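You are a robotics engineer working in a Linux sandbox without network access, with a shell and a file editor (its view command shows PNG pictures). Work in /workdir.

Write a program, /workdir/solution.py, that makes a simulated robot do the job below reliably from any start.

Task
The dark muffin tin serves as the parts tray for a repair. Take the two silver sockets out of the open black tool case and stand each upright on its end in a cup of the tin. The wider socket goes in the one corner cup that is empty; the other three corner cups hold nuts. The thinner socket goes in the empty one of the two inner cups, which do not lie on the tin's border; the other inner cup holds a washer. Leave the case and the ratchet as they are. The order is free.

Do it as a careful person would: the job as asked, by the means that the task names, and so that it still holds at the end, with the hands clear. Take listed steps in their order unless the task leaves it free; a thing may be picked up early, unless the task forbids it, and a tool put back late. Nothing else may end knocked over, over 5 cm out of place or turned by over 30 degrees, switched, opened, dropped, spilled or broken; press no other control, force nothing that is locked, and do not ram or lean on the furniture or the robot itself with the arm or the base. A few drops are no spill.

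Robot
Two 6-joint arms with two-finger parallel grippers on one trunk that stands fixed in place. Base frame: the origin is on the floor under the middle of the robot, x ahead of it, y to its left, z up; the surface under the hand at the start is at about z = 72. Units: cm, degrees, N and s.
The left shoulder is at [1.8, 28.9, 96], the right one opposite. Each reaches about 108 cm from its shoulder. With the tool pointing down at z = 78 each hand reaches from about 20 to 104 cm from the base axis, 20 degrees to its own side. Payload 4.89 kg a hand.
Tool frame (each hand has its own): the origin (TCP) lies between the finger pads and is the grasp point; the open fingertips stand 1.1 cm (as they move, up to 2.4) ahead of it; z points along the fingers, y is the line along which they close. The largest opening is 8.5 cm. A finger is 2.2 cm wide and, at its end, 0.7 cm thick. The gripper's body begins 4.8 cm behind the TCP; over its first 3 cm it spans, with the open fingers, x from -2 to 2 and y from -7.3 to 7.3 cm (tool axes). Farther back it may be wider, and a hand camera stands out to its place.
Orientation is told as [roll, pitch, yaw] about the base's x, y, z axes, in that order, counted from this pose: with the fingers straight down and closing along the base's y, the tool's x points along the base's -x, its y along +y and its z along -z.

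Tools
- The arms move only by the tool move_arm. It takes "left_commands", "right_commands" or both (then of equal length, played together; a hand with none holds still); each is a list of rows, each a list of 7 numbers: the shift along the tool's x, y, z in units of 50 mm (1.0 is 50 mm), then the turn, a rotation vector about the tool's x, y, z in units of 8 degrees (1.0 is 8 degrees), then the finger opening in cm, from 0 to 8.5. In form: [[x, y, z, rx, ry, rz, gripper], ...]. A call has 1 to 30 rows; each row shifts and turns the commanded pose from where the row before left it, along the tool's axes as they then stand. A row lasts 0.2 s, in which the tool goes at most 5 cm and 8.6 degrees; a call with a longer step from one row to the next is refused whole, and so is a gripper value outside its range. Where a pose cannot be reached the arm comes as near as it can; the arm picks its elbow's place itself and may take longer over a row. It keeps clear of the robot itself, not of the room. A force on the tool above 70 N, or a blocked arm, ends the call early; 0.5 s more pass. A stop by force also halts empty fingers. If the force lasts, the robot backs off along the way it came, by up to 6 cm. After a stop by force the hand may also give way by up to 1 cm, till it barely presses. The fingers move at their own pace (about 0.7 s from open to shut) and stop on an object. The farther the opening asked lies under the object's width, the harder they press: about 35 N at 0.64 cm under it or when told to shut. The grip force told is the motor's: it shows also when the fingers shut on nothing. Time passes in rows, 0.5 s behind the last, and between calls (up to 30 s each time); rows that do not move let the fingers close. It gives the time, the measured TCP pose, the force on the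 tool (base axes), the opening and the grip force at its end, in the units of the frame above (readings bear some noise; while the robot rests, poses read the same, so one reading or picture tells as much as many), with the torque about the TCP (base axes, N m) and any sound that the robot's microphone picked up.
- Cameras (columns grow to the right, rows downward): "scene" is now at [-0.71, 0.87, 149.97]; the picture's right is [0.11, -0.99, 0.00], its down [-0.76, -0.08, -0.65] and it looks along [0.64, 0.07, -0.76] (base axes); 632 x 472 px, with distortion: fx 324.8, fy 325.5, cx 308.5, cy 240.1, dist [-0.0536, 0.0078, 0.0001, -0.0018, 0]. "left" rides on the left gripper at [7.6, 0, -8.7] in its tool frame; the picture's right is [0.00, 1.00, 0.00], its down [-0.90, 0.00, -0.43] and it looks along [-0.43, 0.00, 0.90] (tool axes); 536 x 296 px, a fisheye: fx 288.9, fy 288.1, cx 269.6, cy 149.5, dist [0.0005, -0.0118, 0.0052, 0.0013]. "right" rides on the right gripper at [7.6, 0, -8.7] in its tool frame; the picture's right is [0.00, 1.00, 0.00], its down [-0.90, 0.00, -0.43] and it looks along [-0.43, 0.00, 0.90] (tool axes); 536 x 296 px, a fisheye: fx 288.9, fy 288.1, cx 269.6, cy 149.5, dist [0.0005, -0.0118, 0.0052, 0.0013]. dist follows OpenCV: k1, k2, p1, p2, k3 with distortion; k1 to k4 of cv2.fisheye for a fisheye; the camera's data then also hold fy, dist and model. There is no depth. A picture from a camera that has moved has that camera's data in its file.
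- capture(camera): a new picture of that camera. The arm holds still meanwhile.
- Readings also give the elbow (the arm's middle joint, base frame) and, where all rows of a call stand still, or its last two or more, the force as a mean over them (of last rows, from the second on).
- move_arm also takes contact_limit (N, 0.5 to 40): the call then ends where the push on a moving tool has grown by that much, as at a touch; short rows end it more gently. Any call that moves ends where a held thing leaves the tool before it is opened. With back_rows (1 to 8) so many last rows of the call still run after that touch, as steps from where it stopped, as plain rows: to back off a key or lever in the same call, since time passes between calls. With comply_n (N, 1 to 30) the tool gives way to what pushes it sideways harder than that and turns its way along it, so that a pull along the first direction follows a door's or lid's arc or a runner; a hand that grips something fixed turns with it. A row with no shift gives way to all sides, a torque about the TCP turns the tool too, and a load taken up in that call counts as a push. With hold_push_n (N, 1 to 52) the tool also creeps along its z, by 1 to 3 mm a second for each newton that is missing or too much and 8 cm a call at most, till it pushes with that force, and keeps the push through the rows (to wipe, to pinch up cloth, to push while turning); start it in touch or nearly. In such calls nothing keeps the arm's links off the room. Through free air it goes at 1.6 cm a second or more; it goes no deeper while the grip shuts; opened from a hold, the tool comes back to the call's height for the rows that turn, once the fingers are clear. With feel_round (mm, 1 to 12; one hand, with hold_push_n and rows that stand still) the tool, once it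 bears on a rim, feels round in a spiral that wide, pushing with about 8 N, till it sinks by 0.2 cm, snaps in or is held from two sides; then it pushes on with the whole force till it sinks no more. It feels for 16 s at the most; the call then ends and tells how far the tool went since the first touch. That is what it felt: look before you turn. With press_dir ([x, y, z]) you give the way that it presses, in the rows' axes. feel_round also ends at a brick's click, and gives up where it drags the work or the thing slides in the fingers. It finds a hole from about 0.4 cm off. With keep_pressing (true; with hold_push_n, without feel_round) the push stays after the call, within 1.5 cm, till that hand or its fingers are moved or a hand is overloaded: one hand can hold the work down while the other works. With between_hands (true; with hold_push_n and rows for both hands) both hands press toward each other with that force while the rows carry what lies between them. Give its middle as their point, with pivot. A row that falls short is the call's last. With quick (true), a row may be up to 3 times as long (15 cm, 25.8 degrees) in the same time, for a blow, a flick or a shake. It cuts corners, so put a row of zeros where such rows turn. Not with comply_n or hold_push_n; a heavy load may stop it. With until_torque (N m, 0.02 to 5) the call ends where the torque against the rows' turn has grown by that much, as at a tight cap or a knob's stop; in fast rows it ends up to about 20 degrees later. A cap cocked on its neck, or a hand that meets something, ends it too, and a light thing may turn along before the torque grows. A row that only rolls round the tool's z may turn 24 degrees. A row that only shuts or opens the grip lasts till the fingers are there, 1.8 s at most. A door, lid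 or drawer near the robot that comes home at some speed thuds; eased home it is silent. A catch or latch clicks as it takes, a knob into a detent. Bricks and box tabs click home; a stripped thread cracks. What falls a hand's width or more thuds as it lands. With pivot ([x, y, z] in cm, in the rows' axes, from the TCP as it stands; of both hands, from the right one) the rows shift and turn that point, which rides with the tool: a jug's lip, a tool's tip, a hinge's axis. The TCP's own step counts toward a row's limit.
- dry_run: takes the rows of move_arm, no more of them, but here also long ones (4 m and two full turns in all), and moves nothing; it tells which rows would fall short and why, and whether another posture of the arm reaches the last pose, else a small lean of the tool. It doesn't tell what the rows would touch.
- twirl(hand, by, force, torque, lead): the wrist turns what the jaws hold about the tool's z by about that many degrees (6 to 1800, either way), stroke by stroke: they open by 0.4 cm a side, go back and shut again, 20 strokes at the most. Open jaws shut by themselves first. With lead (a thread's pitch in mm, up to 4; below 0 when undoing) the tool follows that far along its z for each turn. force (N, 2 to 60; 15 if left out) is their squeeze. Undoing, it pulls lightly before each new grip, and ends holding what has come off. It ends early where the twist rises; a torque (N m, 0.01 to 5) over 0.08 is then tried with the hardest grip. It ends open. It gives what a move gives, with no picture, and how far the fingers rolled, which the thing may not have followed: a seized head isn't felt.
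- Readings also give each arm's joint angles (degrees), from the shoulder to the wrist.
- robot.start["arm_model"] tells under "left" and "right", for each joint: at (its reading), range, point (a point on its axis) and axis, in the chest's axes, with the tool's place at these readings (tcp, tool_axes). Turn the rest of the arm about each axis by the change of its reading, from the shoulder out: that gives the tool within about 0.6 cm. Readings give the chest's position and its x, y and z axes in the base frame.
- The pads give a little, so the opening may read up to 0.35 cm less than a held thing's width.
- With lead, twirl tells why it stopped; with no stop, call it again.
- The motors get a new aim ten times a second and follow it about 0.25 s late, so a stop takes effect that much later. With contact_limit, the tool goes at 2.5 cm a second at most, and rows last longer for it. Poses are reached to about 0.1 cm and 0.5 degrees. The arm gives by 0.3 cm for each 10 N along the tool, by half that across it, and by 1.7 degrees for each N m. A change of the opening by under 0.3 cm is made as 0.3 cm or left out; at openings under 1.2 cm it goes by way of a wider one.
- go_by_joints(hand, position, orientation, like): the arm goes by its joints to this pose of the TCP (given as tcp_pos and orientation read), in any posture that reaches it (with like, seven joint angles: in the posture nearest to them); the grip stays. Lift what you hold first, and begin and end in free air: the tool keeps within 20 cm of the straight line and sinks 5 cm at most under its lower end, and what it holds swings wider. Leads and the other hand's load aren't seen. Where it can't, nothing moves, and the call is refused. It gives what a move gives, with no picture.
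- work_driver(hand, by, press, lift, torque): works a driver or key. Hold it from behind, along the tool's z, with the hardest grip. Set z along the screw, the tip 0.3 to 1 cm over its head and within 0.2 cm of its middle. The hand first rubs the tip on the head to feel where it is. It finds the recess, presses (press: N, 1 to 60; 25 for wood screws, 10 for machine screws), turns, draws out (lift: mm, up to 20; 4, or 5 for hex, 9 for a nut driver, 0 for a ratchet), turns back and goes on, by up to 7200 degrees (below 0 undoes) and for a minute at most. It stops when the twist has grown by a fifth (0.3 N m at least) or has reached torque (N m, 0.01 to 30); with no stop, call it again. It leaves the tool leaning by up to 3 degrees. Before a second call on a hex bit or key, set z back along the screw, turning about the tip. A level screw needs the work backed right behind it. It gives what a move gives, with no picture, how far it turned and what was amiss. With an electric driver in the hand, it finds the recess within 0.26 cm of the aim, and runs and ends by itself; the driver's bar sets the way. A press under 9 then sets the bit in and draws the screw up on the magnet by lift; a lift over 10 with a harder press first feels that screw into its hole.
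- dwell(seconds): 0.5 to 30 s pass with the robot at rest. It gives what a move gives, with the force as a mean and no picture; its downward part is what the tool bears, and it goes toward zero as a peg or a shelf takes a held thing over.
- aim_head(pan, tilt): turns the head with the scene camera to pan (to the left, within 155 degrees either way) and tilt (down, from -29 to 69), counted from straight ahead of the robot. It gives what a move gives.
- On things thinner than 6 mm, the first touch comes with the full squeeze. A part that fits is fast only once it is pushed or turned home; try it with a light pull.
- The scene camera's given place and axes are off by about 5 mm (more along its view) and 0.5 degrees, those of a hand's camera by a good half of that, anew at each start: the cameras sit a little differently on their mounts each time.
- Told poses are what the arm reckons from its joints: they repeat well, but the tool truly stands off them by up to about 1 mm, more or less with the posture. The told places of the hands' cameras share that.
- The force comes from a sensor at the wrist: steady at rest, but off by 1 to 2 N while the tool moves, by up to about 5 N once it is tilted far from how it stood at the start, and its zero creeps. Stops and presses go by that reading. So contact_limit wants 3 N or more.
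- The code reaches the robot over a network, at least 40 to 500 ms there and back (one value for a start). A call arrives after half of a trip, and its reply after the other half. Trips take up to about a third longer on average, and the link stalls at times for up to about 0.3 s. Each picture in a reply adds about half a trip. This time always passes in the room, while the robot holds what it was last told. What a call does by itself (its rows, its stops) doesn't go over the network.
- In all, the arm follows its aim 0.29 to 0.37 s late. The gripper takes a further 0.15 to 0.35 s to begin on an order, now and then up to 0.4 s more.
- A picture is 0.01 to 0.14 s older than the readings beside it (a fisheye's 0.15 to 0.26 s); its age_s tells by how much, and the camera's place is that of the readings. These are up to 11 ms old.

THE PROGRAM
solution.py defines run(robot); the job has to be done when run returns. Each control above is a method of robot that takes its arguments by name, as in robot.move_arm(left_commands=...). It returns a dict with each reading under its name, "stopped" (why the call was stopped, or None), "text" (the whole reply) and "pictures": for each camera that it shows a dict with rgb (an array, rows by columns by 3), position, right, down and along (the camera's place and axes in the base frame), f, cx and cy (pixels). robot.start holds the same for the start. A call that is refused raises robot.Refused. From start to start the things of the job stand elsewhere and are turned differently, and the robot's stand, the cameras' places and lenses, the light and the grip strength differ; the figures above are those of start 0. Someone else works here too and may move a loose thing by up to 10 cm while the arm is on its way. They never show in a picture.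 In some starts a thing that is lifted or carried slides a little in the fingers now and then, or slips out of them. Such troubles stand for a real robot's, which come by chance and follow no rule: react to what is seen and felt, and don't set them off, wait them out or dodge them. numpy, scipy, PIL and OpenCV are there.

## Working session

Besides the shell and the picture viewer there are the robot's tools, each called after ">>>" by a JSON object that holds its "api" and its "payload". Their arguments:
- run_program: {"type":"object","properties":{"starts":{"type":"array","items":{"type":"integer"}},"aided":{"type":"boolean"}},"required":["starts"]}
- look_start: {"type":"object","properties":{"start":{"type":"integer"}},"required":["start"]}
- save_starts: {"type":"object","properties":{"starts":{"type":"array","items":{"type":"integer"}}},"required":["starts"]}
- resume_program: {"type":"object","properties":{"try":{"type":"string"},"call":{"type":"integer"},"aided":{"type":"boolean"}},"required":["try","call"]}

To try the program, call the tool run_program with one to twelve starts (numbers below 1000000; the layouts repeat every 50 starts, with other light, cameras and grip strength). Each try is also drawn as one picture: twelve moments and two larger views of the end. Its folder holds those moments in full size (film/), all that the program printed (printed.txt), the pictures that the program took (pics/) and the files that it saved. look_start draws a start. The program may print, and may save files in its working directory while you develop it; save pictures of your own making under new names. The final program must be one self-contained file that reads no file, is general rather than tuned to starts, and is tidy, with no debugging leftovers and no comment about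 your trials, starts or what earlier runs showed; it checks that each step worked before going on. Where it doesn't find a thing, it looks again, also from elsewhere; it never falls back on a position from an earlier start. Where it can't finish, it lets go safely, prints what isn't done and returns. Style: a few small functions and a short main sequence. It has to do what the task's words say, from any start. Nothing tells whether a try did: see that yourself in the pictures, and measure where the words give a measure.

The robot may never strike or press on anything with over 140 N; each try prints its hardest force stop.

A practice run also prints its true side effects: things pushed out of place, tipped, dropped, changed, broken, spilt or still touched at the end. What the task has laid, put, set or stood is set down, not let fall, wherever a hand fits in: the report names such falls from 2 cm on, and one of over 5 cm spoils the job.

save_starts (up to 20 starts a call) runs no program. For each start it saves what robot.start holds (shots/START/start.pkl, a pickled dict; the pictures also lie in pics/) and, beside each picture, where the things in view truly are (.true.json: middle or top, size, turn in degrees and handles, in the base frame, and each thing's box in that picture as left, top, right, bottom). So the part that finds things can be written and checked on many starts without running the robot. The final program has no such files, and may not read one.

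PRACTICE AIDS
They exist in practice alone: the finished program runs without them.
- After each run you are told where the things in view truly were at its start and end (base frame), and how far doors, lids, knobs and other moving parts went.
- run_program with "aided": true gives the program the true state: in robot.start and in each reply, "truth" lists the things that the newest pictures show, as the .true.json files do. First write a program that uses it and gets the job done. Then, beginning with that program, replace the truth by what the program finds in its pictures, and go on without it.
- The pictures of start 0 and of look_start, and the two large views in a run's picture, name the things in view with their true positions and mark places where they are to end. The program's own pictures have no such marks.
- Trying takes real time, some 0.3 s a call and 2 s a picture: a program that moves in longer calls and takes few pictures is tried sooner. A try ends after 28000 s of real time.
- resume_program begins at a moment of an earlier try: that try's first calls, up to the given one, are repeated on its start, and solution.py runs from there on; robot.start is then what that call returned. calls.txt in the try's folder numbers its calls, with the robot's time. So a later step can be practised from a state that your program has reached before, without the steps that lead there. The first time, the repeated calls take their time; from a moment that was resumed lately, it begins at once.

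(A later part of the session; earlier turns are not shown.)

```bash
cd /workdir && ls . src dev runs && wc -l src/* dev/* && cat src/a_head.py src/b_geom.py
```

```text
.:
dev
pics
runs
shots
solution.py
src
start0

dev:
a_head_old.py
aided.py
b_geom_old.py
base.py
brief.py
c_plan_old.py
data.py
drop.py
feas.py
feas2.py
feas3.py
kin0.py
lay.py
log.py
m0.png
m10.png
m20.png
mont.py
plantest.py
probe.py
rect.py
summ.py
summ2.py
t1.py
t2.py
t3.py
t4.py
v.png

runs:
003_start3
004_start15
004_start2
004_start32
005_start0
005_start11
005_start17
005_start24
005_start28
005_start4
006_start0
006_start14
006_start23
006_start27
006_start28
006_start9
007_start2
007_start22
007_start31
008_start36

src:
a_head.py
b_geom.py
c_plan.py
d1_view.py
d2_find.py
d3_sock.py
e_rig.py
      28 src/a_head.py
     229 src/b_geom.py
     104 src/c_plan.py
      87 src/d1_view.py
      96 src/d2_find.py
      47 src/d3_sock.py
      61 src/e_rig.py
      25 dev/a_head_old.py
      67 dev/aided.py
     115 dev/b_geom_old.py
      43 dev/base.py
      12 dev/brief.py
      63 dev/c_plan_old.py
      22 dev/data.py
      83 dev/drop.py
      29 dev/feas.py
      13 dev/feas2.py
      17 dev/feas3.py
       8 dev/kin0.py
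      10 dev/lay.py
      34 dev/log.py
   12257 dev/m0.png
   12578 dev/m10.png
   16858 dev/m20.png
      13 dev/mont.py
      21 dev/plantest.py
      34 dev/probe.py
      23 dev/rect.py
      16 dev/summ.py
      13 dev/summ2.py
       9 dev/t1.py
      16 dev/t2.py
      16 dev/t3.py
      35 dev/t4.py
    4481 dev/v.png
   47563 total
"""Stand the two sockets from the tool case in their cups of the muffin tin.

Lengths are in cm and angles in degrees, in the base frame unless said otherwise.
A place is (x, y, yaw) on the table.  A pose is (x, y, z, pitch, yaw) of a TCP: the
fingers always close level, and a positive pitch leans the wrist away from the camera.
"""
from collections import namedtuple
from itertools import product

import cv2
import numpy as np
from scipy import ndimage, optimize
from scipy.sparse.csgraph import dijkstra
from scipy.spatial.transform import Rotation

TABLE = 72.0
CASE_HALF, CASE_FLOOR, CASE_RIM = np.array([17.5, 12.0]), TABLE + 0.8, TABLE + 4.5
TIN_HALF, CUP_FLOOR, TIN_RIM = np.array([17.5, 13.25]), TABLE + 0.4, TABLE + 3.3
CUP_RADIUS, CUP_TAPER = 3.5, 0.345
CUPS = np.array(list(product((-12.0, -4.0, 4.0, 12.0), (-8.33, 0.0, 8.33))))
CORNER_CUPS, INNER_CUPS = [0, 2, 9, 11], [4, 7]
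RADIUS = {"wide": 1.25, "thin": 0.86}
LENGTH = 2.6
SIDES = {"left": 1, "right": -1}
HOVER = 6.5
BLOCKED = 40
CAMERA, CAMERA_AXES = np.array([7.6, 0, -8.7]), np.array([[0, 1, 0], [-0.903, 0, -0.43], [-0.43, 0, 0.903]])
LID_CENTRE, LID_LEAN = np.array([0, 15.3, TABLE + 16.3]), 10


# ---------------------------------------------------------------- geometry

def turned(yaw):
    cos, sin = np.cos(np.radians(yaw)), np.sin(np.radians(yaw))
    return np.array([[cos, -sin, 0], [sin, cos, 0], [0, 0, 1]])


def wrapped(angle):
    return (angle + 180) % 360 - 180


def norm(vectors):
    return np.sqrt(np.einsum("...i,...i", vectors, vectors))


def at_height(xy, z):
    xy = np.asarray(xy, float)[..., :2]
    return np.concatenate([xy, np.full_like(xy[..., :1], z)], axis=-1)


def to_base(place, points):
    """A thing's own points in the base frame; for a row of places, a row of results."""
    x, y, yaw = place.T[..., None] if np.ndim(place) > 1 else place
    ahead, left, z = np.moveaxis(np.asarray(points, float), -1, 0)
    cos, sin = np.cos(np.radians(yaw)), np.sin(np.radians(yaw))
    return np.stack(np.broadcast_arrays(x + cos * ahead - sin * left, y + sin * ahead + cos * left, z), -1)


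def to_local(place, points):
    return (np.asarray(points) - [place[0], place[1], 0]) @ turned(place[2])


def tool_axes(poses):
    """The tool's x, y and z axes at each pose, as the rows of a matrix."""
    pitch, yaw = np.radians(poses[..., 3]), np.radians(poses[..., 4])
    cp, sp, cy, sy = np.cos(pitch), np.sin(pitch), np.cos(yaw), np.sin(yaw)
    axes = [-cp * cy, -cp * sy, sp, -sy, cy, 0 * cy, -sp * cy, -sp * sy, -cp]
    return np.stack(axes, -1).reshape(*poses.shape[:-1], 3, 3)


def poses_at(point, spot, pitch, yaw):
    """The poses that bring a spot of the tool's frame to a point; all four broadcast."""
    poses = np.stack(np.broadcast_arrays(*np.moveaxis(point, -1, 0), pitch, yaw), -1) * 1.0
    poses[..., :3] -= np.einsum("...i,...ij->...j", spot, tool_axes(poses))
    return poses


def raised(poses, by):
    return poses + [0, 0, by, 0, 0]


# ---------------------------------------------------------------- obstacles
# An obstacle is a function that gives the distance of points from it.

def box(place, centre, half, lean=0):
    axes = turned(place[2]) @ Rotation.from_euler("x", -lean, degrees=True).as_matrix()
    centre = to_base(place, centre)
    return lambda points: norm(np.maximum(np.abs((points - centre) @ axes) - half, 0))


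def case_obstacles(case):
    """The lid, which leans back from the hinge, its latch and the case's walls."""
    def walls(points):
        local = np.abs(to_local(case, points))
        beside = np.abs((local[..., :2] - CASE_HALF + 0.4).max(-1)) - 0.4
        return np.hypot(np.maximum(beside, 0), np.maximum(local[..., 2] - CASE_RIM, 0))

    return [box(case, LID_CENTRE, (18, 1.8, 12.5), LID_LEAN),
            box(case, (11.5, 17.6, TABLE + 29.2), (3.2, 1.2, 1.7), LID_LEAN), walls]


def off_cup(tin, points):
    """How far the points are from the axis of the nearest cup."""
    x, y, _ = np.moveaxis(np.abs(to_local(tin, points)), -1, 0)
    return np.hypot(np.abs(x - 8) - 4, np.minimum(y, np.abs(y - 8.33)))


def tin_obstacle(tin):
    slab = box(tin, (0, 0, TABLE), (*TIN_HALF, TIN_RIM - TABLE))

    def distance(points):
        room = CUP_RADIUS - 0.25 - CUP_TAPER * np.maximum(TIN_RIM - points[..., 2], 0) - off_cup(tin, points)
        return np.hypot(slab(points), np.maximum(room, 0))

    return distance


def ratchet_obstacle(ratchet):
    def distance(points):
        x, y, z = np.moveaxis(to_local(ratchet, points), -1, 0)
        half_width = np.interp(x, (0.5, 1.5, 5.5, 7), (1.4, 0.8, 0.8, 1.7))
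        return norm(np.maximum(np.stack([np.abs(x) - 10, np.abs(y) - half_width, z - CASE_FLOOR - 3.2], -1), 0))

    return distance


def within(place, half, points):
    return (np.abs(to_local(place, points)[..., :2]) < half).all(-1)


def ground(case, tin, points):
    """The height at which a socket comes to rest at the points."""
    return np.select([within(case, CASE_HALF, points), off_cup(tin, points) < 2.3, within(tin, TIN_HALF, points)],
                     [CASE_FLOOR, CUP_FLOOR, TIN_RIM], TABLE)


# ---------------------------------------------------------------- the arm's reach and room

def arm_heading(hand, poses):
    """The bearing (radians) of the upright plane in which the arm bends."""
    wrist = poses[..., :3] - 24.2 * tool_axes(poses)[..., 2, :]
    dx, dy = wrist[..., 0] - 6, wrist[..., 1] - 42 * SIDES[hand]
    return np.arctan2(dy, dx) + SIDES[hand] * np.arcsin(13.4 / np.maximum(np.hypot(dx, dy), 14))


def unwound(hand, poses):
    """The same poses with the yaw counted the way round that the wrist can turn."""
    heading = np.degrees(arm_heading(hand, poses))
    return np.concatenate([poses[..., :4], (heading + wrapped(poses[..., 4] - heading))[..., None]], -1)


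def hand_balls(opening):
    """Balls (x, y, z, radius) in the tool's frame that fill the gripper and its camera."""
    half = opening / 2
    finger = [(0.7, half + 0.4, 1.9, 0.45), (-0.7, half + 0.4, 1.9, 0.45), (0, half + 0.7, 1.1, 0.72),
              (0.5, half + 0.8, -0.2, 0.7), (-0.5, half + 0.8, -0.2, 0.7), (0, half + 1.9, -2.8, 1.5),
              (0, 5.2, -6.3, 1.8)]
    return np.array([(x, side * y, z, radius) for x, y, z, radius in finger for side in (-1, 1)]
                    + [(0, 0, -5, 2.3), (*CAMERA, 2.5)])


def arm_shape(hand, poses, opening):
    """Centres and radii of balls that fill the arm, its stretch and the wrist's roll."""
    side, up = SIDES[hand], np.array([0.0, 0.0, 1.0])
    shoulder = np.array([6.0, 42.0 * side, 96.0])
    axes, heading = tool_axes(poses), arm_heading(hand, poses)
    ahead = np.stack([np.cos(heading), np.sin(heading), 0 * heading], -1)
    out, along = side * np.cross(up, ahead), axes[:, 2]
    link = np.cross(along, side * out)
    link /= norm(link)[:, None]
    wrist = poses[:, :3] - 24.2 * along
    knuckle = wrist - 10 * link
    span = knuckle + 13.4 * out - shoulder
    stretch = norm(span)
    rise = np.arcsin(span[:, 2] / stretch) + np.arccos(
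        np.clip((stretch ** 2 + 42.5 ** 2 - 39.2 ** 2) / (2 * 42.5 * stretch), -1, 1))
    elbow = shoulder + 42.5 * (np.cos(rise)[:, None] * ahead + np.sin(rise)[:, None] * up)
    links = [(elbow - 14 * out, elbow, 6.0, 3), (elbow, knuckle + 14.2 * out, 5.6, 14),
             (knuckle + 14.7 * out, knuckle, 4.2, 5), (knuckle - link, wrist + link, 4.2, 4),
             (wrist - 2 * along, wrist + 14 * along, 4.2, 6)]
    balls = hand_balls(opening)
    centres = np.concatenate([np.linspace(a, b, count, axis=1) for a, b, _, count in links]
                             + [poses[:, None, :3] + balls[:, :3] @ axes], 1)
    radii = np.concatenate([[radius] * count for *_, radius, count in links] + [balls[:, 3]])
    return centres, radii, stretch, np.degrees(np.arccos(np.clip(-(axes[:, 0] * link).sum(-1), -1, 1)))


def risk(hand, poses, obstacles, opening):
    """A cost that grows near things and near the arm's limits; infinite out of reach."""
    centres, radii, stretch, roll = arm_shape(hand, poses.reshape(-1, 5), opening)
    within = (stretch > 25) & (stretch < 81.55) & (roll < 171)
    centres, margins = centres[within], 0.12 + 0.17 * radii
    costs = np.full(within.shape, np.inf)
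    costs[within] = 2 * np.exp((stretch[within] - 81.5) / 0.7) + 0.3 * (roll[within] / 171) ** 8
    over_ground = np.where(radii > 1, centres[..., 2] - CASE_FLOOR, np.inf)
    for distance in [over_ground] + [obstacle(centres) for obstacle in obstacles]:
        costs[within] += 12 * np.exp(((radii - distance) / margins).max(-1))
    return costs.reshape(poses.shape[:-1])


def steps_between(start, end, step):
    """Poses up to the end that lie at most step cm and twice as many degrees apart."""
    count = max(norm((end - start)[:3]), norm((end - start)[3:]) / 2) / step
    return np.linspace(start, end, int(np.ceil(max(count, 1))) + 1)[1:]


def leg_costs(hand, legs, obstacles, opening):
    """The summed risk along each straight leg; infinite where it would run into something."""
    samples = [steps_between(start, end, 2) for start, end in legs]
    costs = risk(hand, np.vstack(samples), obstacles, opening)
    costs[costs > BLOCKED] = np.inf
    return np.add.reduceat(costs, np.cumsum([0] + [len(poses) for poses in samples[:-1]]))


def plan_route(hand, start, goal, obstacles, opening):
    """The corner poses of a short, low-risk way through a road map, or None."""
    ends = unwound(hand, np.array([start, goal]))
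    straight = risk(hand, np.vstack([ends[0], steps_between(*ends, 1)]), obstacles, opening)
    if straight.max() < min(max(straight[0], straight[-1]) + 0.5, BLOCKED):
        return ends[1:]
    rng = np.random.default_rng(0)
    share = rng.uniform(-0.2, 1.2, (900, 1)).clip(0, 1)
    nodes = ends[0] + share * (ends[1] - ends[0]) + rng.normal(size=(900, 5)) * [11, 9, 0, 10, 15]
    nodes[:, 2] = TABLE + rng.uniform(11, 42, 900)
    nodes = np.vstack([raised(ends, by) for by in (6, 14, 27)] + [nodes])
    nodes = np.vstack([ends, nodes[risk(hand, nodes, obstacles, opening) < 2][:260]])
    lengths = norm((nodes[:, None] - nodes) * [1, 1, 1, 0.2, 0.1])
    linked = lengths.argsort(1).argsort(1) < 16
    linked[:2] = True
    a, b = np.nonzero(np.triu(linked | linked.T, 1))
    weights = np.full(lengths.shape, np.inf)
    weights[a, b] = 3 + lengths[a, b] + 2 * leg_costs(hand, zip(nodes[a], nodes[b]), obstacles, opening)
    following = dijkstra(weights, directed=False, indices=1, return_predecessors=True)[1]
    way = [following[0]]
    while way[-1] > 1:
        way.append(following[way[-1]])
    return nodes[way] if way[-1] == 1 else None


def plan_look(hand, points, poses, obstacles, opening):
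    """The cost of the best of the poses from which to see polished things at the points, and that pose.

    A polished top is only bright where it mirrors neither the lid nor the arm.
    """
    axes, (centres, radii, *_) = tool_axes(poses), arm_shape(hand, poses, opening)
    costs = risk(hand, poses, obstacles, opening)
    for point in points:
        sight = poses[:, :3] + CAMERA @ axes - point
        right, down, along = np.einsum("nij,nj->in", CAMERA_AXES @ axes, -sight)
        off_axis = np.degrees(np.arctan2(np.hypot(right / 1.8, down), along))
        slant = np.degrees(np.arccos(sight[:, 2] / norm(sight)))
        rays = point + np.concatenate([np.linspace(0.2, 0.75, 10)[:, None] * sight[:, None],
                                       np.linspace(0.2, 2.2, 20)[:, None] * sight[:, None] * [-1, -1, 1]], 1)
        gaps = [(norm(rays[:, :, None] - centres[:, None]) - radii).min(-1)] + [o(rays) for o in obstacles]
        costs += (4 * np.clip(2 - np.min(gaps, (0, 2)), 0, 2) + np.minimum((off_axis / 22) ** 8, 40)
                  + (slant / 28) ** 4 + norm(sight) / 20) / len(points)
    return costs.min(), poses[costs.argmin()]
```

```bash
cd /workdir && cat src/c_plan.py src/d1_view.py
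```

```text
# ---------------------------------------------------------------- choosing a grasp

Socket = namedtuple("Socket", "name centre axis")
Socket.__doc__ = "A socket's middle, and the yaw of its axis if it lies, None if it stands."
Grasps = namedtuple("Grasps", "pick put spot cost")
Grasps.__doc__ = "The pitch to take a socket and to set it down, its middle in the tool's frame, and a cost."
Transfer = namedtuple("Transfer", "cost hand width slack spot pick put")

YAWS = np.arange(-180.0, 180, 5)
SLACK, TIGHT_SLACK, RELEASE_SLACK = 1.4, 0.7, 0.5
REGRASP = 4


def downward(pitch):
    """The way down in the tool's frame."""
    return np.stack([-np.sin(np.radians(pitch)), 0 * pitch, np.cos(np.radians(pitch))], -1)


def tip_depth(pitch):
    return np.abs(downward(pitch)) @ [1.1, 0, 2.35]


def standing_grasps():
    """Holds on a standing socket: in the pads' middle or, for reach and in tight spots, at their edge."""
    pitch, x, z = np.vstack([grid(range(-30, 61, 5), 0, 1.5), grid((50, 55, 60), 0.5, 1.9),
                             grid((-10, 5, 20), (-0.6, 0.6), 2)]).T
    spot = np.stack([x, 0 * x, z], -1) + 0.6 * downward(pitch)
    return Grasps(pitch, pitch, spot, ((pitch - 12) / 28) ** 2 + 7 * np.abs(x))


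def lying_grasps(radius):
    """Holds that only carry a lying socket to where there is room to right it."""
    pitch, aside = grid(range(-20, 51, 10), (-0.8, 0, 0.8)).T
    level, down = downward(pitch - 90), downward(pitch)
    spot = (2 * level[:, 2] + aside)[:, None] * level + (tip_depth(pitch) - 0.7 * radius)[:, None] * down
    return Grasps(pitch, pitch, spot, (pitch / 25) ** 2 + 3 * np.abs(aside + pitch / 80))


def righting_grasps(radius):
    """Holds across a lying socket from which a quarter turn stands it up, the fingertips off the ground."""
    pick = np.concatenate([np.arange(-45.0, -20, 5), np.arange(45.0, 70, 5)])
    put = pick - 90 * np.sign(pick)
    spot = sum((tip_depth(pitch) + 0.2 - height)[:, None] * downward(pitch)
               for pitch, height in ((pick, radius), (put, LENGTH / 2)))
    return Grasps(pick, put, spot, 0 * pick)


def approaches(hand, spots, pitches, points, yaws, opening, obstacles):
    """By grasp, point and yaw, the risk of coming straight down there, and the pose."""
    poses = poses_at(np.reshape(points, (-1, 1, 3)), spots[:, None, None], pitches[:, None, None], yaws)
    costs = risk(hand, poses, obstacles, opening)
    hopeful = costs < BLOCKED
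    costs[hopeful] += risk(hand, raised(poses[hopeful], HOVER), obstacles, opening) / 2
    return np.where(hopeful, costs, np.inf), unwound(hand, poses)


def best_transfer(hand, socket, grasps, yaws, width, puts, obstacles):
    """The cheapest way to take the socket at one of the yaws and end with one of the puts."""
    put_costs, put_poses = puts[0].reshape(len(grasps.cost), -1), puts[1].reshape(len(grasps.cost), -1, 5)
    options = []
    for slack, extra in ((SLACK, 0), (TIGHT_SLACK, 3)):
        costs, poses = approaches(hand, grasps.spot, grasps.pick, socket.centre, yaws, width + slack, obstacles)
        twist = np.abs(poses[..., 4] - put_poses[:, :, None, 4])
        costs = costs + put_costs[:, :, None] + grasps.cost[:, None, None] + twist / 300 + extra
        grasp, put, pick = np.unravel_index(costs.argmin(), costs.shape)
        options.append(Transfer(costs.min(), hand, width, slack, grasps.spot[grasp],
                                poses[grasp, 0, pick], put_poses[grasp, put]))
    return min(options, key=lambda option: option.cost)


def plan_transfer(socket, cup, rests, obstacles):
    """The best next move: into the cup, or else to a rest from where a better grasp can go on."""
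    radius = RADIUS[socket.name]
    width, standing, righting = 2 * radius, standing_grasps(), righting_grasps(radius)

    def stand(hand, grasps):
        """The ways to stand the socket in the cup, which comes first, and on each rest."""
        targets = np.vstack([cup, at_height(rests, CASE_FLOOR + LENGTH / 2)])
        costs, poses = approaches(hand, grasps.spot, grasps.put, targets, YAWS, width + RELEASE_SLACK, obstacles)
        costs[:, 0] += (grasps.put[:, None] / 25) ** 4
        return costs, poses

    def options(grasps, yaws, width, puts, onward):
        return [best_transfer(hand, socket, grasps, yaws, width, (costs + onward, poses), obstacles)
                for hand, (costs, poses) in zip(SIDES, puts)]

    puts = [stand(hand, standing) for hand in SIDES]
    onward = REGRASP + np.min([costs.min(2) + (standing.cost + costs[:, 0].min(1))[:, None] for costs, _ in puts], (0, 1))
    onward = np.append(0, onward[1:])[:, None]
    if socket.axis is None:
        return min(options(standing, YAWS, width, puts, onward), key=lambda option: option.cost)

    across, lying, beds = socket.axis + np.array([0, 180]), lying_grasps(radius), at_height(rests, CASE_FLOOR + radius)
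    puts = [stand(hand, righting) for hand in SIDES]
    found = options(righting, across, width, puts, onward)
    onward = REGRASP + np.min([approaches(hand, righting.spot, righting.pick, beds, YAWS, width + SLACK, obstacles)[0]
                               + (costs + onward).min((1, 2), keepdims=True) for hand, (costs, _) in zip(SIDES, puts)], (0, 1))
    onward = np.minimum(onward, np.roll(onward, len(YAWS) // 2, 1))
    puts = [approaches(hand, lying.spot, lying.put, beds, YAWS, LENGTH + SLACK, obstacles) for hand in SIDES]
    found += options(lying, across, width, puts, onward)
    found += options(lying, across + 90, LENGTH, puts, np.roll(onward, len(YAWS) // 4, 1))
    return min(found, key=lambda option: option.cost)


# ---------------------------------------------------------------- pictures

class View:
    """A picture that can be read at points of the base frame."""

    def __init__(self, picture, shift=0):
        self.picture = picture
        self.position = np.array(picture["position"]) + shift
        self.axes = np.array([picture[axis] for axis in ("right", "down", "along")])
        red, green, blue = cv2.split(cv2.GaussianBlur(np.float32(picture["rgb"]), (0, 0), 0.6) + 8)
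        light, warmth = np.log((red + green + blue) / 3), np.log(red / blue)
        self.layers = {"light": light, "white": np.log(blue),
                       "black": np.clip(np.minimum(0.55 - warmth, 4.7 - light) / 0.3, -1, 1)}

    def pixels(self, points):
        lens = self.picture
        x, y, z = np.moveaxis((points - self.position) @ self.axes.T, -1, 0)
        k, r = [*lens.get("dist", []), 0, 0, 0, 0, 0], np.hypot(x, y) + 1e-9
        if lens.get("model") == "fisheye":
            angle = np.arctan2(r, z)
            scale = angle * np.polyval([k[3], k[2], k[1], k[0], 1], angle ** 2) / r
            u, v = x * scale, y * scale
        else:
            x, y, r = np.array([x, y, r]) / np.maximum(z, r / 2)
            scale = np.polyval([k[4], k[1], k[0], 1], r ** 2) + 2 * k[2] * y + 2 * k[3] * x
            u, v = x * scale + k[3] * r ** 2, y * scale + k[2] * r ** 2
        return lens["f"] * u + lens["cx"], lens.get("fy", lens["f"]) * v + lens["cy"]

    def at(self, points, layer="light"):
        """The layer's values at the points; NaN where they are not in the picture."""
        return ndimage.map_coordinates(self.layers[layer], self.pixels(points)[::-1], order=1, cval=np.nan)

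    def blank_out(self, corners):
        """Take what lies behind a convex thing for unseen."""
        hull = cv2.convexHull(np.int32(np.stack(self.pixels(corners), -1)))
        for layer in self.layers.values():
            cv2.fillConvexPoly(layer, hull, np.nan)


def grid(*ranges):
    """All combinations of the ranges' values, one to a row."""
    return np.stack(np.meshgrid(*ranges, indexing="ij"), -1).reshape(-1, len(ranges)) * 1.0


def climb(score, guess, spans, rounds=6, count=5):
    """The best-scoring values and their score, found on ever finer grids around a guess."""
    offsets = grid(*[np.linspace(-span, span, count) for span in spans])
    for scale in 0.5 ** np.arange(rounds):
        trials = guess + scale * offsets
        scores = score(trials)
        guess = trials[scores.argmax()]
    return guess, scores.max()


def contrast(bright, dark, scale):
    """From -1 to 1, how far the first values exceed the second; 0 where either is unseen."""
    return np.nan_to_num(np.tanh((bright - dark) / scale))


def mount_error(picture, pose):
    """How far a hand's camera sits off its told place, from the pale edges of the open fingers."""
    view, axes = View(picture), tool_axes(pose)
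    edges = np.vstack([grid(1.1, (4.37, 5.0), np.linspace(-2.4, -0.4, 6)), grid(1.1, np.linspace(4.5, 4.85, 6), -2.67)])
    inward = np.repeat([[0, 1, 0], [0, -1, 0], [0, 0, 1.5]], 6, 0)

    def light(shifts, depth):
        points = np.vstack([(edges + depth * inward) * [1, side, 1] for side in (-1, 1)])
        return view.at(pose[:3] + (points - shifts[:, None]) @ axes)

    def fit(shifts):
        return sum(contrast(light(shifts, depth), light(shifts, -depth), 0.8).mean(-1) for depth in (0.03, 0.12))

    shift, quality = climb(fit, np.zeros(3), [0.8, 0.6, 1.1], 5, 13)
    return shift if quality > 0.9 else np.zeros(3)


def hand_view(picture, pose, gap, error):
    """A hand camera's view with its place corrected and the fingers blanked out."""
    axes, half, tip = tool_axes(pose), gap / 2, 2.55 - 1.3 * (gap / 8.5) ** 3
    view = View(picture, error @ axes)
    pad = np.vstack([grid((-1.3, 1.2), (half - 0.1, half + 1), tip), grid((-1.3, 1.2), (half - 0.1, half + 1.8), -4)])
    links = grid((-2, 1.6), (half - 0.3, half + 4.2), (tip - 4.2, -8))
    for part, side in product((pad, links), (-1, 1)):
        view.blank_out(pose[:3] + part * [1, side, 1] @ axes)
    return view
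```

```bash
cd /workdir && cat src/d2_find.py src/d3_sock.py src/e_rig.py
```

```text
# ---------------------------------------------------------------- finding the case and the tin

def circle(radius, count=16):
    angles = np.linspace(0, 2 * np.pi, count, endpoint=False)
    return radius * np.stack([np.cos(angles), np.sin(angles), 0 * angles], -1)


def outline(half, z):
    """Points along the sides of a level rectangle."""
    along = np.linspace(-0.88, 0.88, 9)
    return at_height(np.vstack([grid(along, (-1, 1)), grid((-1, 1), along)]) * half, z)


def search(parts, centre, reach, step):
    """The place around a centre where a pattern fits best.

    Each part of the pattern is a function that rates points, with its points at one height.
    """
    side = np.arange(-reach, reach, step)
    area = centre[:2] + grid(side, side)
    maps = [np.float32(rate(at_height(area, points[0, 2]))).reshape(len(side), -1) / len(points)
            for rate, points in parts]
    peaks = []
    for yaw in range(-180, 180, 4):
        total = sum(np.roll(rating, -shift, (0, 1)) for rating, (_, points) in zip(maps, parts)
                    for shift in np.rint(points @ turned(yaw)[:2].T / step).astype(int))
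        peaks.append((total.max(), *area[total.argmax()], yaw))
    return np.array(max(peaks)[1:])


def blackness(views, points):
    return np.nan_to_num([view.at(points, "black") for view in views])


def cup_likeness(views, centres, width, count):
    outer, inner = (centres[..., None, :] + circle(CUP_RADIUS + way * width, count) for way in (1, -1))
    return np.max([contrast(view.at(outer), view.at(inner), 0.2).mean(-1) for view in views], 0)


def fit_tin(views, guess):
    """The tin's place, from the rims of its cups, and how well they fit."""
    def fit(places):
        return cup_likeness(views, to_base(places, at_height(CUPS, TIN_RIM)), width, 32).mean(-1)

    for width in (0.4, 0.15):
        guess, quality = climb(fit, guess, np.array([3, 3, 8]) * width, 4)
    return guess, quality


def find_tin(views, centre, reach):
    cups = (lambda centres: cup_likeness(views, centres, 0.45, 12), at_height(CUPS, TIN_RIM))
    return fit_tin(views, search([cups], centre, reach, 0.5))


def on_lid(points):
    """Points given across, up and through the lid, in the case's frame."""
    return Rotation.from_euler("x", 90 - LID_LEAN, degrees=True).apply(points) + LID_CENTRE


def case_edges(grown):
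    return np.vstack([outline(CASE_HALF + grown, CASE_RIM + grown), outline(CASE_HALF + grown, TABLE - grown)]
                     + [on_lid(outline(CASE_HALF + grown, way * (1.25 + grown))) for way in (-1, 1)])


def find_case(views, centre, reach, tin):
    """The case's place, from its black shape against the room, and how well it fits."""
    def solid(points):
        on_tin = within(tin, TIN_HALF, points) & (points[:, 2] <= CASE_RIM)
        seen = blackness(views, points)
        return np.where(on_tin, -1, (seen.mean(0) + seen.min(0)) / 2)

    def fit(places):
        inside, outside = (blackness(views, to_base(places, case_edges(way * width - 0.1))) for way in (-1, 1))
        return (inside - outside).mean((0, 2))

    lid = [(lambda points: solid(points) / 2, on_lid(grid(np.linspace(-16, 16, 9), up, 0))) for up in (-3, 10)]
    around = (lambda points: -blackness(views, points).min(0), outline(CASE_HALF + 1.5, CASE_RIM))
    place = search(lid + [(solid, outline(CASE_HALF - 1.5, CASE_RIM)), around], centre, reach, 1)
    for width in (0.8, 0.25):
        place, quality = climb(fit, place, np.array([2, 2, 6]) * width, 4)
    return place, quality


def find_ratchet(views, case):
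    """The ratchet's place: bright cap, collar, neck and head in a line on the case's black floor."""
    def black(points):
        return np.where(within(case, CASE_HALF, points), blackness(views, points).mean(0), 1)

    def fit(places):
        return black(to_base(places, dark)).mean(-1) - black(to_base(places, bright)).mean(-1)

    bright = grid((-9.4, -8.6, -1, 0, 1.5, 3, 4.5, 6, 7, 9.3), (-0.4, 0.4), CASE_FLOOR + 2)
    dark = at_height(np.vstack([grid((-10.8, -6, -3, 10.8), 0), grid((-9, -5, 0, 3, 5), (-1.8, 1.8))]), CASE_FLOOR + 2)
    return climb(fit, search([(lambda points: -black(points), bright), (black, dark)], case, 24, 0.4), (0.5, 0.5, 4), 3)


# ---------------------------------------------------------------- finding the sockets

def fit_standing(view, name, spot):
    """How well a standing socket fits near a spot on the ground, by the bright ring of its top."""
    def fit(centres):
        tops = at_height(centres, spot[2] + LENGTH)[:, None]
        bore, inner, outer, around = (view.at(tops + circle(share * RADIUS[name], 24), "white")
                                      for share in (0.47, 0.76, 0.88, 1.18))
        inside, outside = contrast(inner, bore, 0.5).mean(-1), contrast(outer, around, 0.5).mean(-1)
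        return (inside + outside + 2 * np.minimum(inside, outside)) / 4

    centre, quality = climb(fit, spot[:2], (1, 1), 3, 13)
    return quality, Socket(name, at_height(centre, spot[2] + LENGTH / 2), None)


def fit_lying(view, name, spot):
    """How well a lying socket fits near a spot on the ground, by the bright band along its back."""
    radius = RADIUS[name]

    def fit(places):
        def white(along, across):
            points = to_base(places, grid(along, np.multiply(across, radius), spot[2] + 1.7 * radius))
            return view.at(points, "white").reshape(len(places), len(along), -1)

        band = white(np.linspace(-1.05, 1.05, 5), (-0.45, -0.15, 0.15, 0.45))
        ends = contrast(band[:, ::4], white((-1.6, 1.6), (-0.45, -0.15, 0.15, 0.45)), 0.6).mean(2)
        sides = contrast(band.mean(2, keepdims=True), white(np.linspace(-1.05, 1.05, 5), (-1.1, 1.1)), 0.6).mean(1)
        uneven = np.nan_to_num(band.std(1)).mean(1)
        return (np.hstack([ends, sides]).mean(1) + np.hstack([ends, sides]).min(1)) / 2 - uneven

    places = grid(*spot[:2, None] + np.linspace(-0.8, 0.8, 7), range(0, 180, 12))
    (*centre, axis), quality = climb(fit, places[fit(places).argmax()], (0.2, 0.2, 8), 3)
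    return quality, Socket(name, at_height(centre, spot[2] + radius), axis)


def bright_spots(view, case, tin, centre, reach):
    """The spots on the ground around a centre over which something small shines, the brightest first."""
    side = np.arange(-reach, reach, 0.25)
    area = at_height(centre[:2] + grid(side, side), TABLE)
    area[:, 2] = ground(case, tin, area)
    white = np.nan_to_num(view.at(area + [0, 0, 2.2], "white"), nan=3).reshape(len(side), -1)
    filled = ndimage.grey_closing(white, 7)
    shine = ndimage.gaussian_filter(filled - ndimage.grey_opening(filled, 14), 2.5)
    peaks = np.flatnonzero((shine > 0.15) & (shine == ndimage.maximum_filter(shine, 9)))
    return area[peaks[np.argsort(-shine.flat[peaks])]]


# ---------------------------------------------------------------- moving

class Setback(Exception):
    """A step did not work out; the things have to be looked at anew."""


class Hand:
    """One arm with its gripper and camera."""

    def __init__(self, robot, name):
        self.robot, self.name = robot, name
        self.readings = robot.start
        self.opening = min(self.read("finger_gap"), 8.5)
        self.mount_error = mount_error(robot.start["pictures"][name], self.pose)

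    def read(self, what):
        return np.array(self.readings[f"{self.name}_{what}"], float)

    @property
    def pose(self):
        return unwound(self.name, np.append(self.read("tcp_pos"), self.read("orientation")[1:]))

    def send(self, rows, **options):
        """Play the rows; gives why they were stopped, or None."""
        for first in range(0, len(rows), 30):
            commands = [[*map(float, row), float(self.opening)] for row in rows[first:first + 30]]
            self.readings = self.robot.move_arm(**{f"{self.name}_commands": commands}, **options)
            if self.readings["stopped"]:
                break
        return self.readings["stopped"]

    def follow(self, corners, step=3.5, **options):
        """Go in straight lines through the poses; gives why it was stopped, or None."""
        corners = np.vstack([self.pose, unwound(self.name, np.array(corners))])
        poses = np.vstack([steps_between(a, b, step) for a, b in zip(corners, corners[1:])])
        lean = Rotation.from_euler("xyz", self.read("orientation"), degrees=True)
        position, axes, rows = corners[0, :3], lean.apply(np.diag([-1.0, 1.0, -1.0])), []
        for pose, next_axes in zip(poses, tool_axes(poses)):
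            turn = Rotation.from_matrix(axes @ next_axes.T).as_rotvec(degrees=True)
            rows.append([*axes @ (pose[:3] - position) / 5, *turn / 8])
            position, axes = pose[:3], next_axes
        return self.send(rows + [[0] * 6] * 2, **options)

    def travel(self, goal, obstacles):
        way = plan_route(self.name, self.pose, goal, obstacles, max(self.opening, 3.5))
        if way is None:
            raise Setback(f"no free way for the {self.name} hand")
        stopped = self.follow(way)
        if stopped or norm((self.pose - goal)[:3]) > 1.5:
            raise Setback(f"the {self.name} hand did not arrive ({stopped})")

    def grip(self, opening):
        self.opening = opening
        self.send([[0] * 6])
        return self.read("finger_gap")

    def look(self, reply=None):
        reply = reply or self.robot.capture(camera=self.name)
        return hand_view(reply["pictures"][self.name], self.pose, self.read("finger_gap"), self.mount_error)
```

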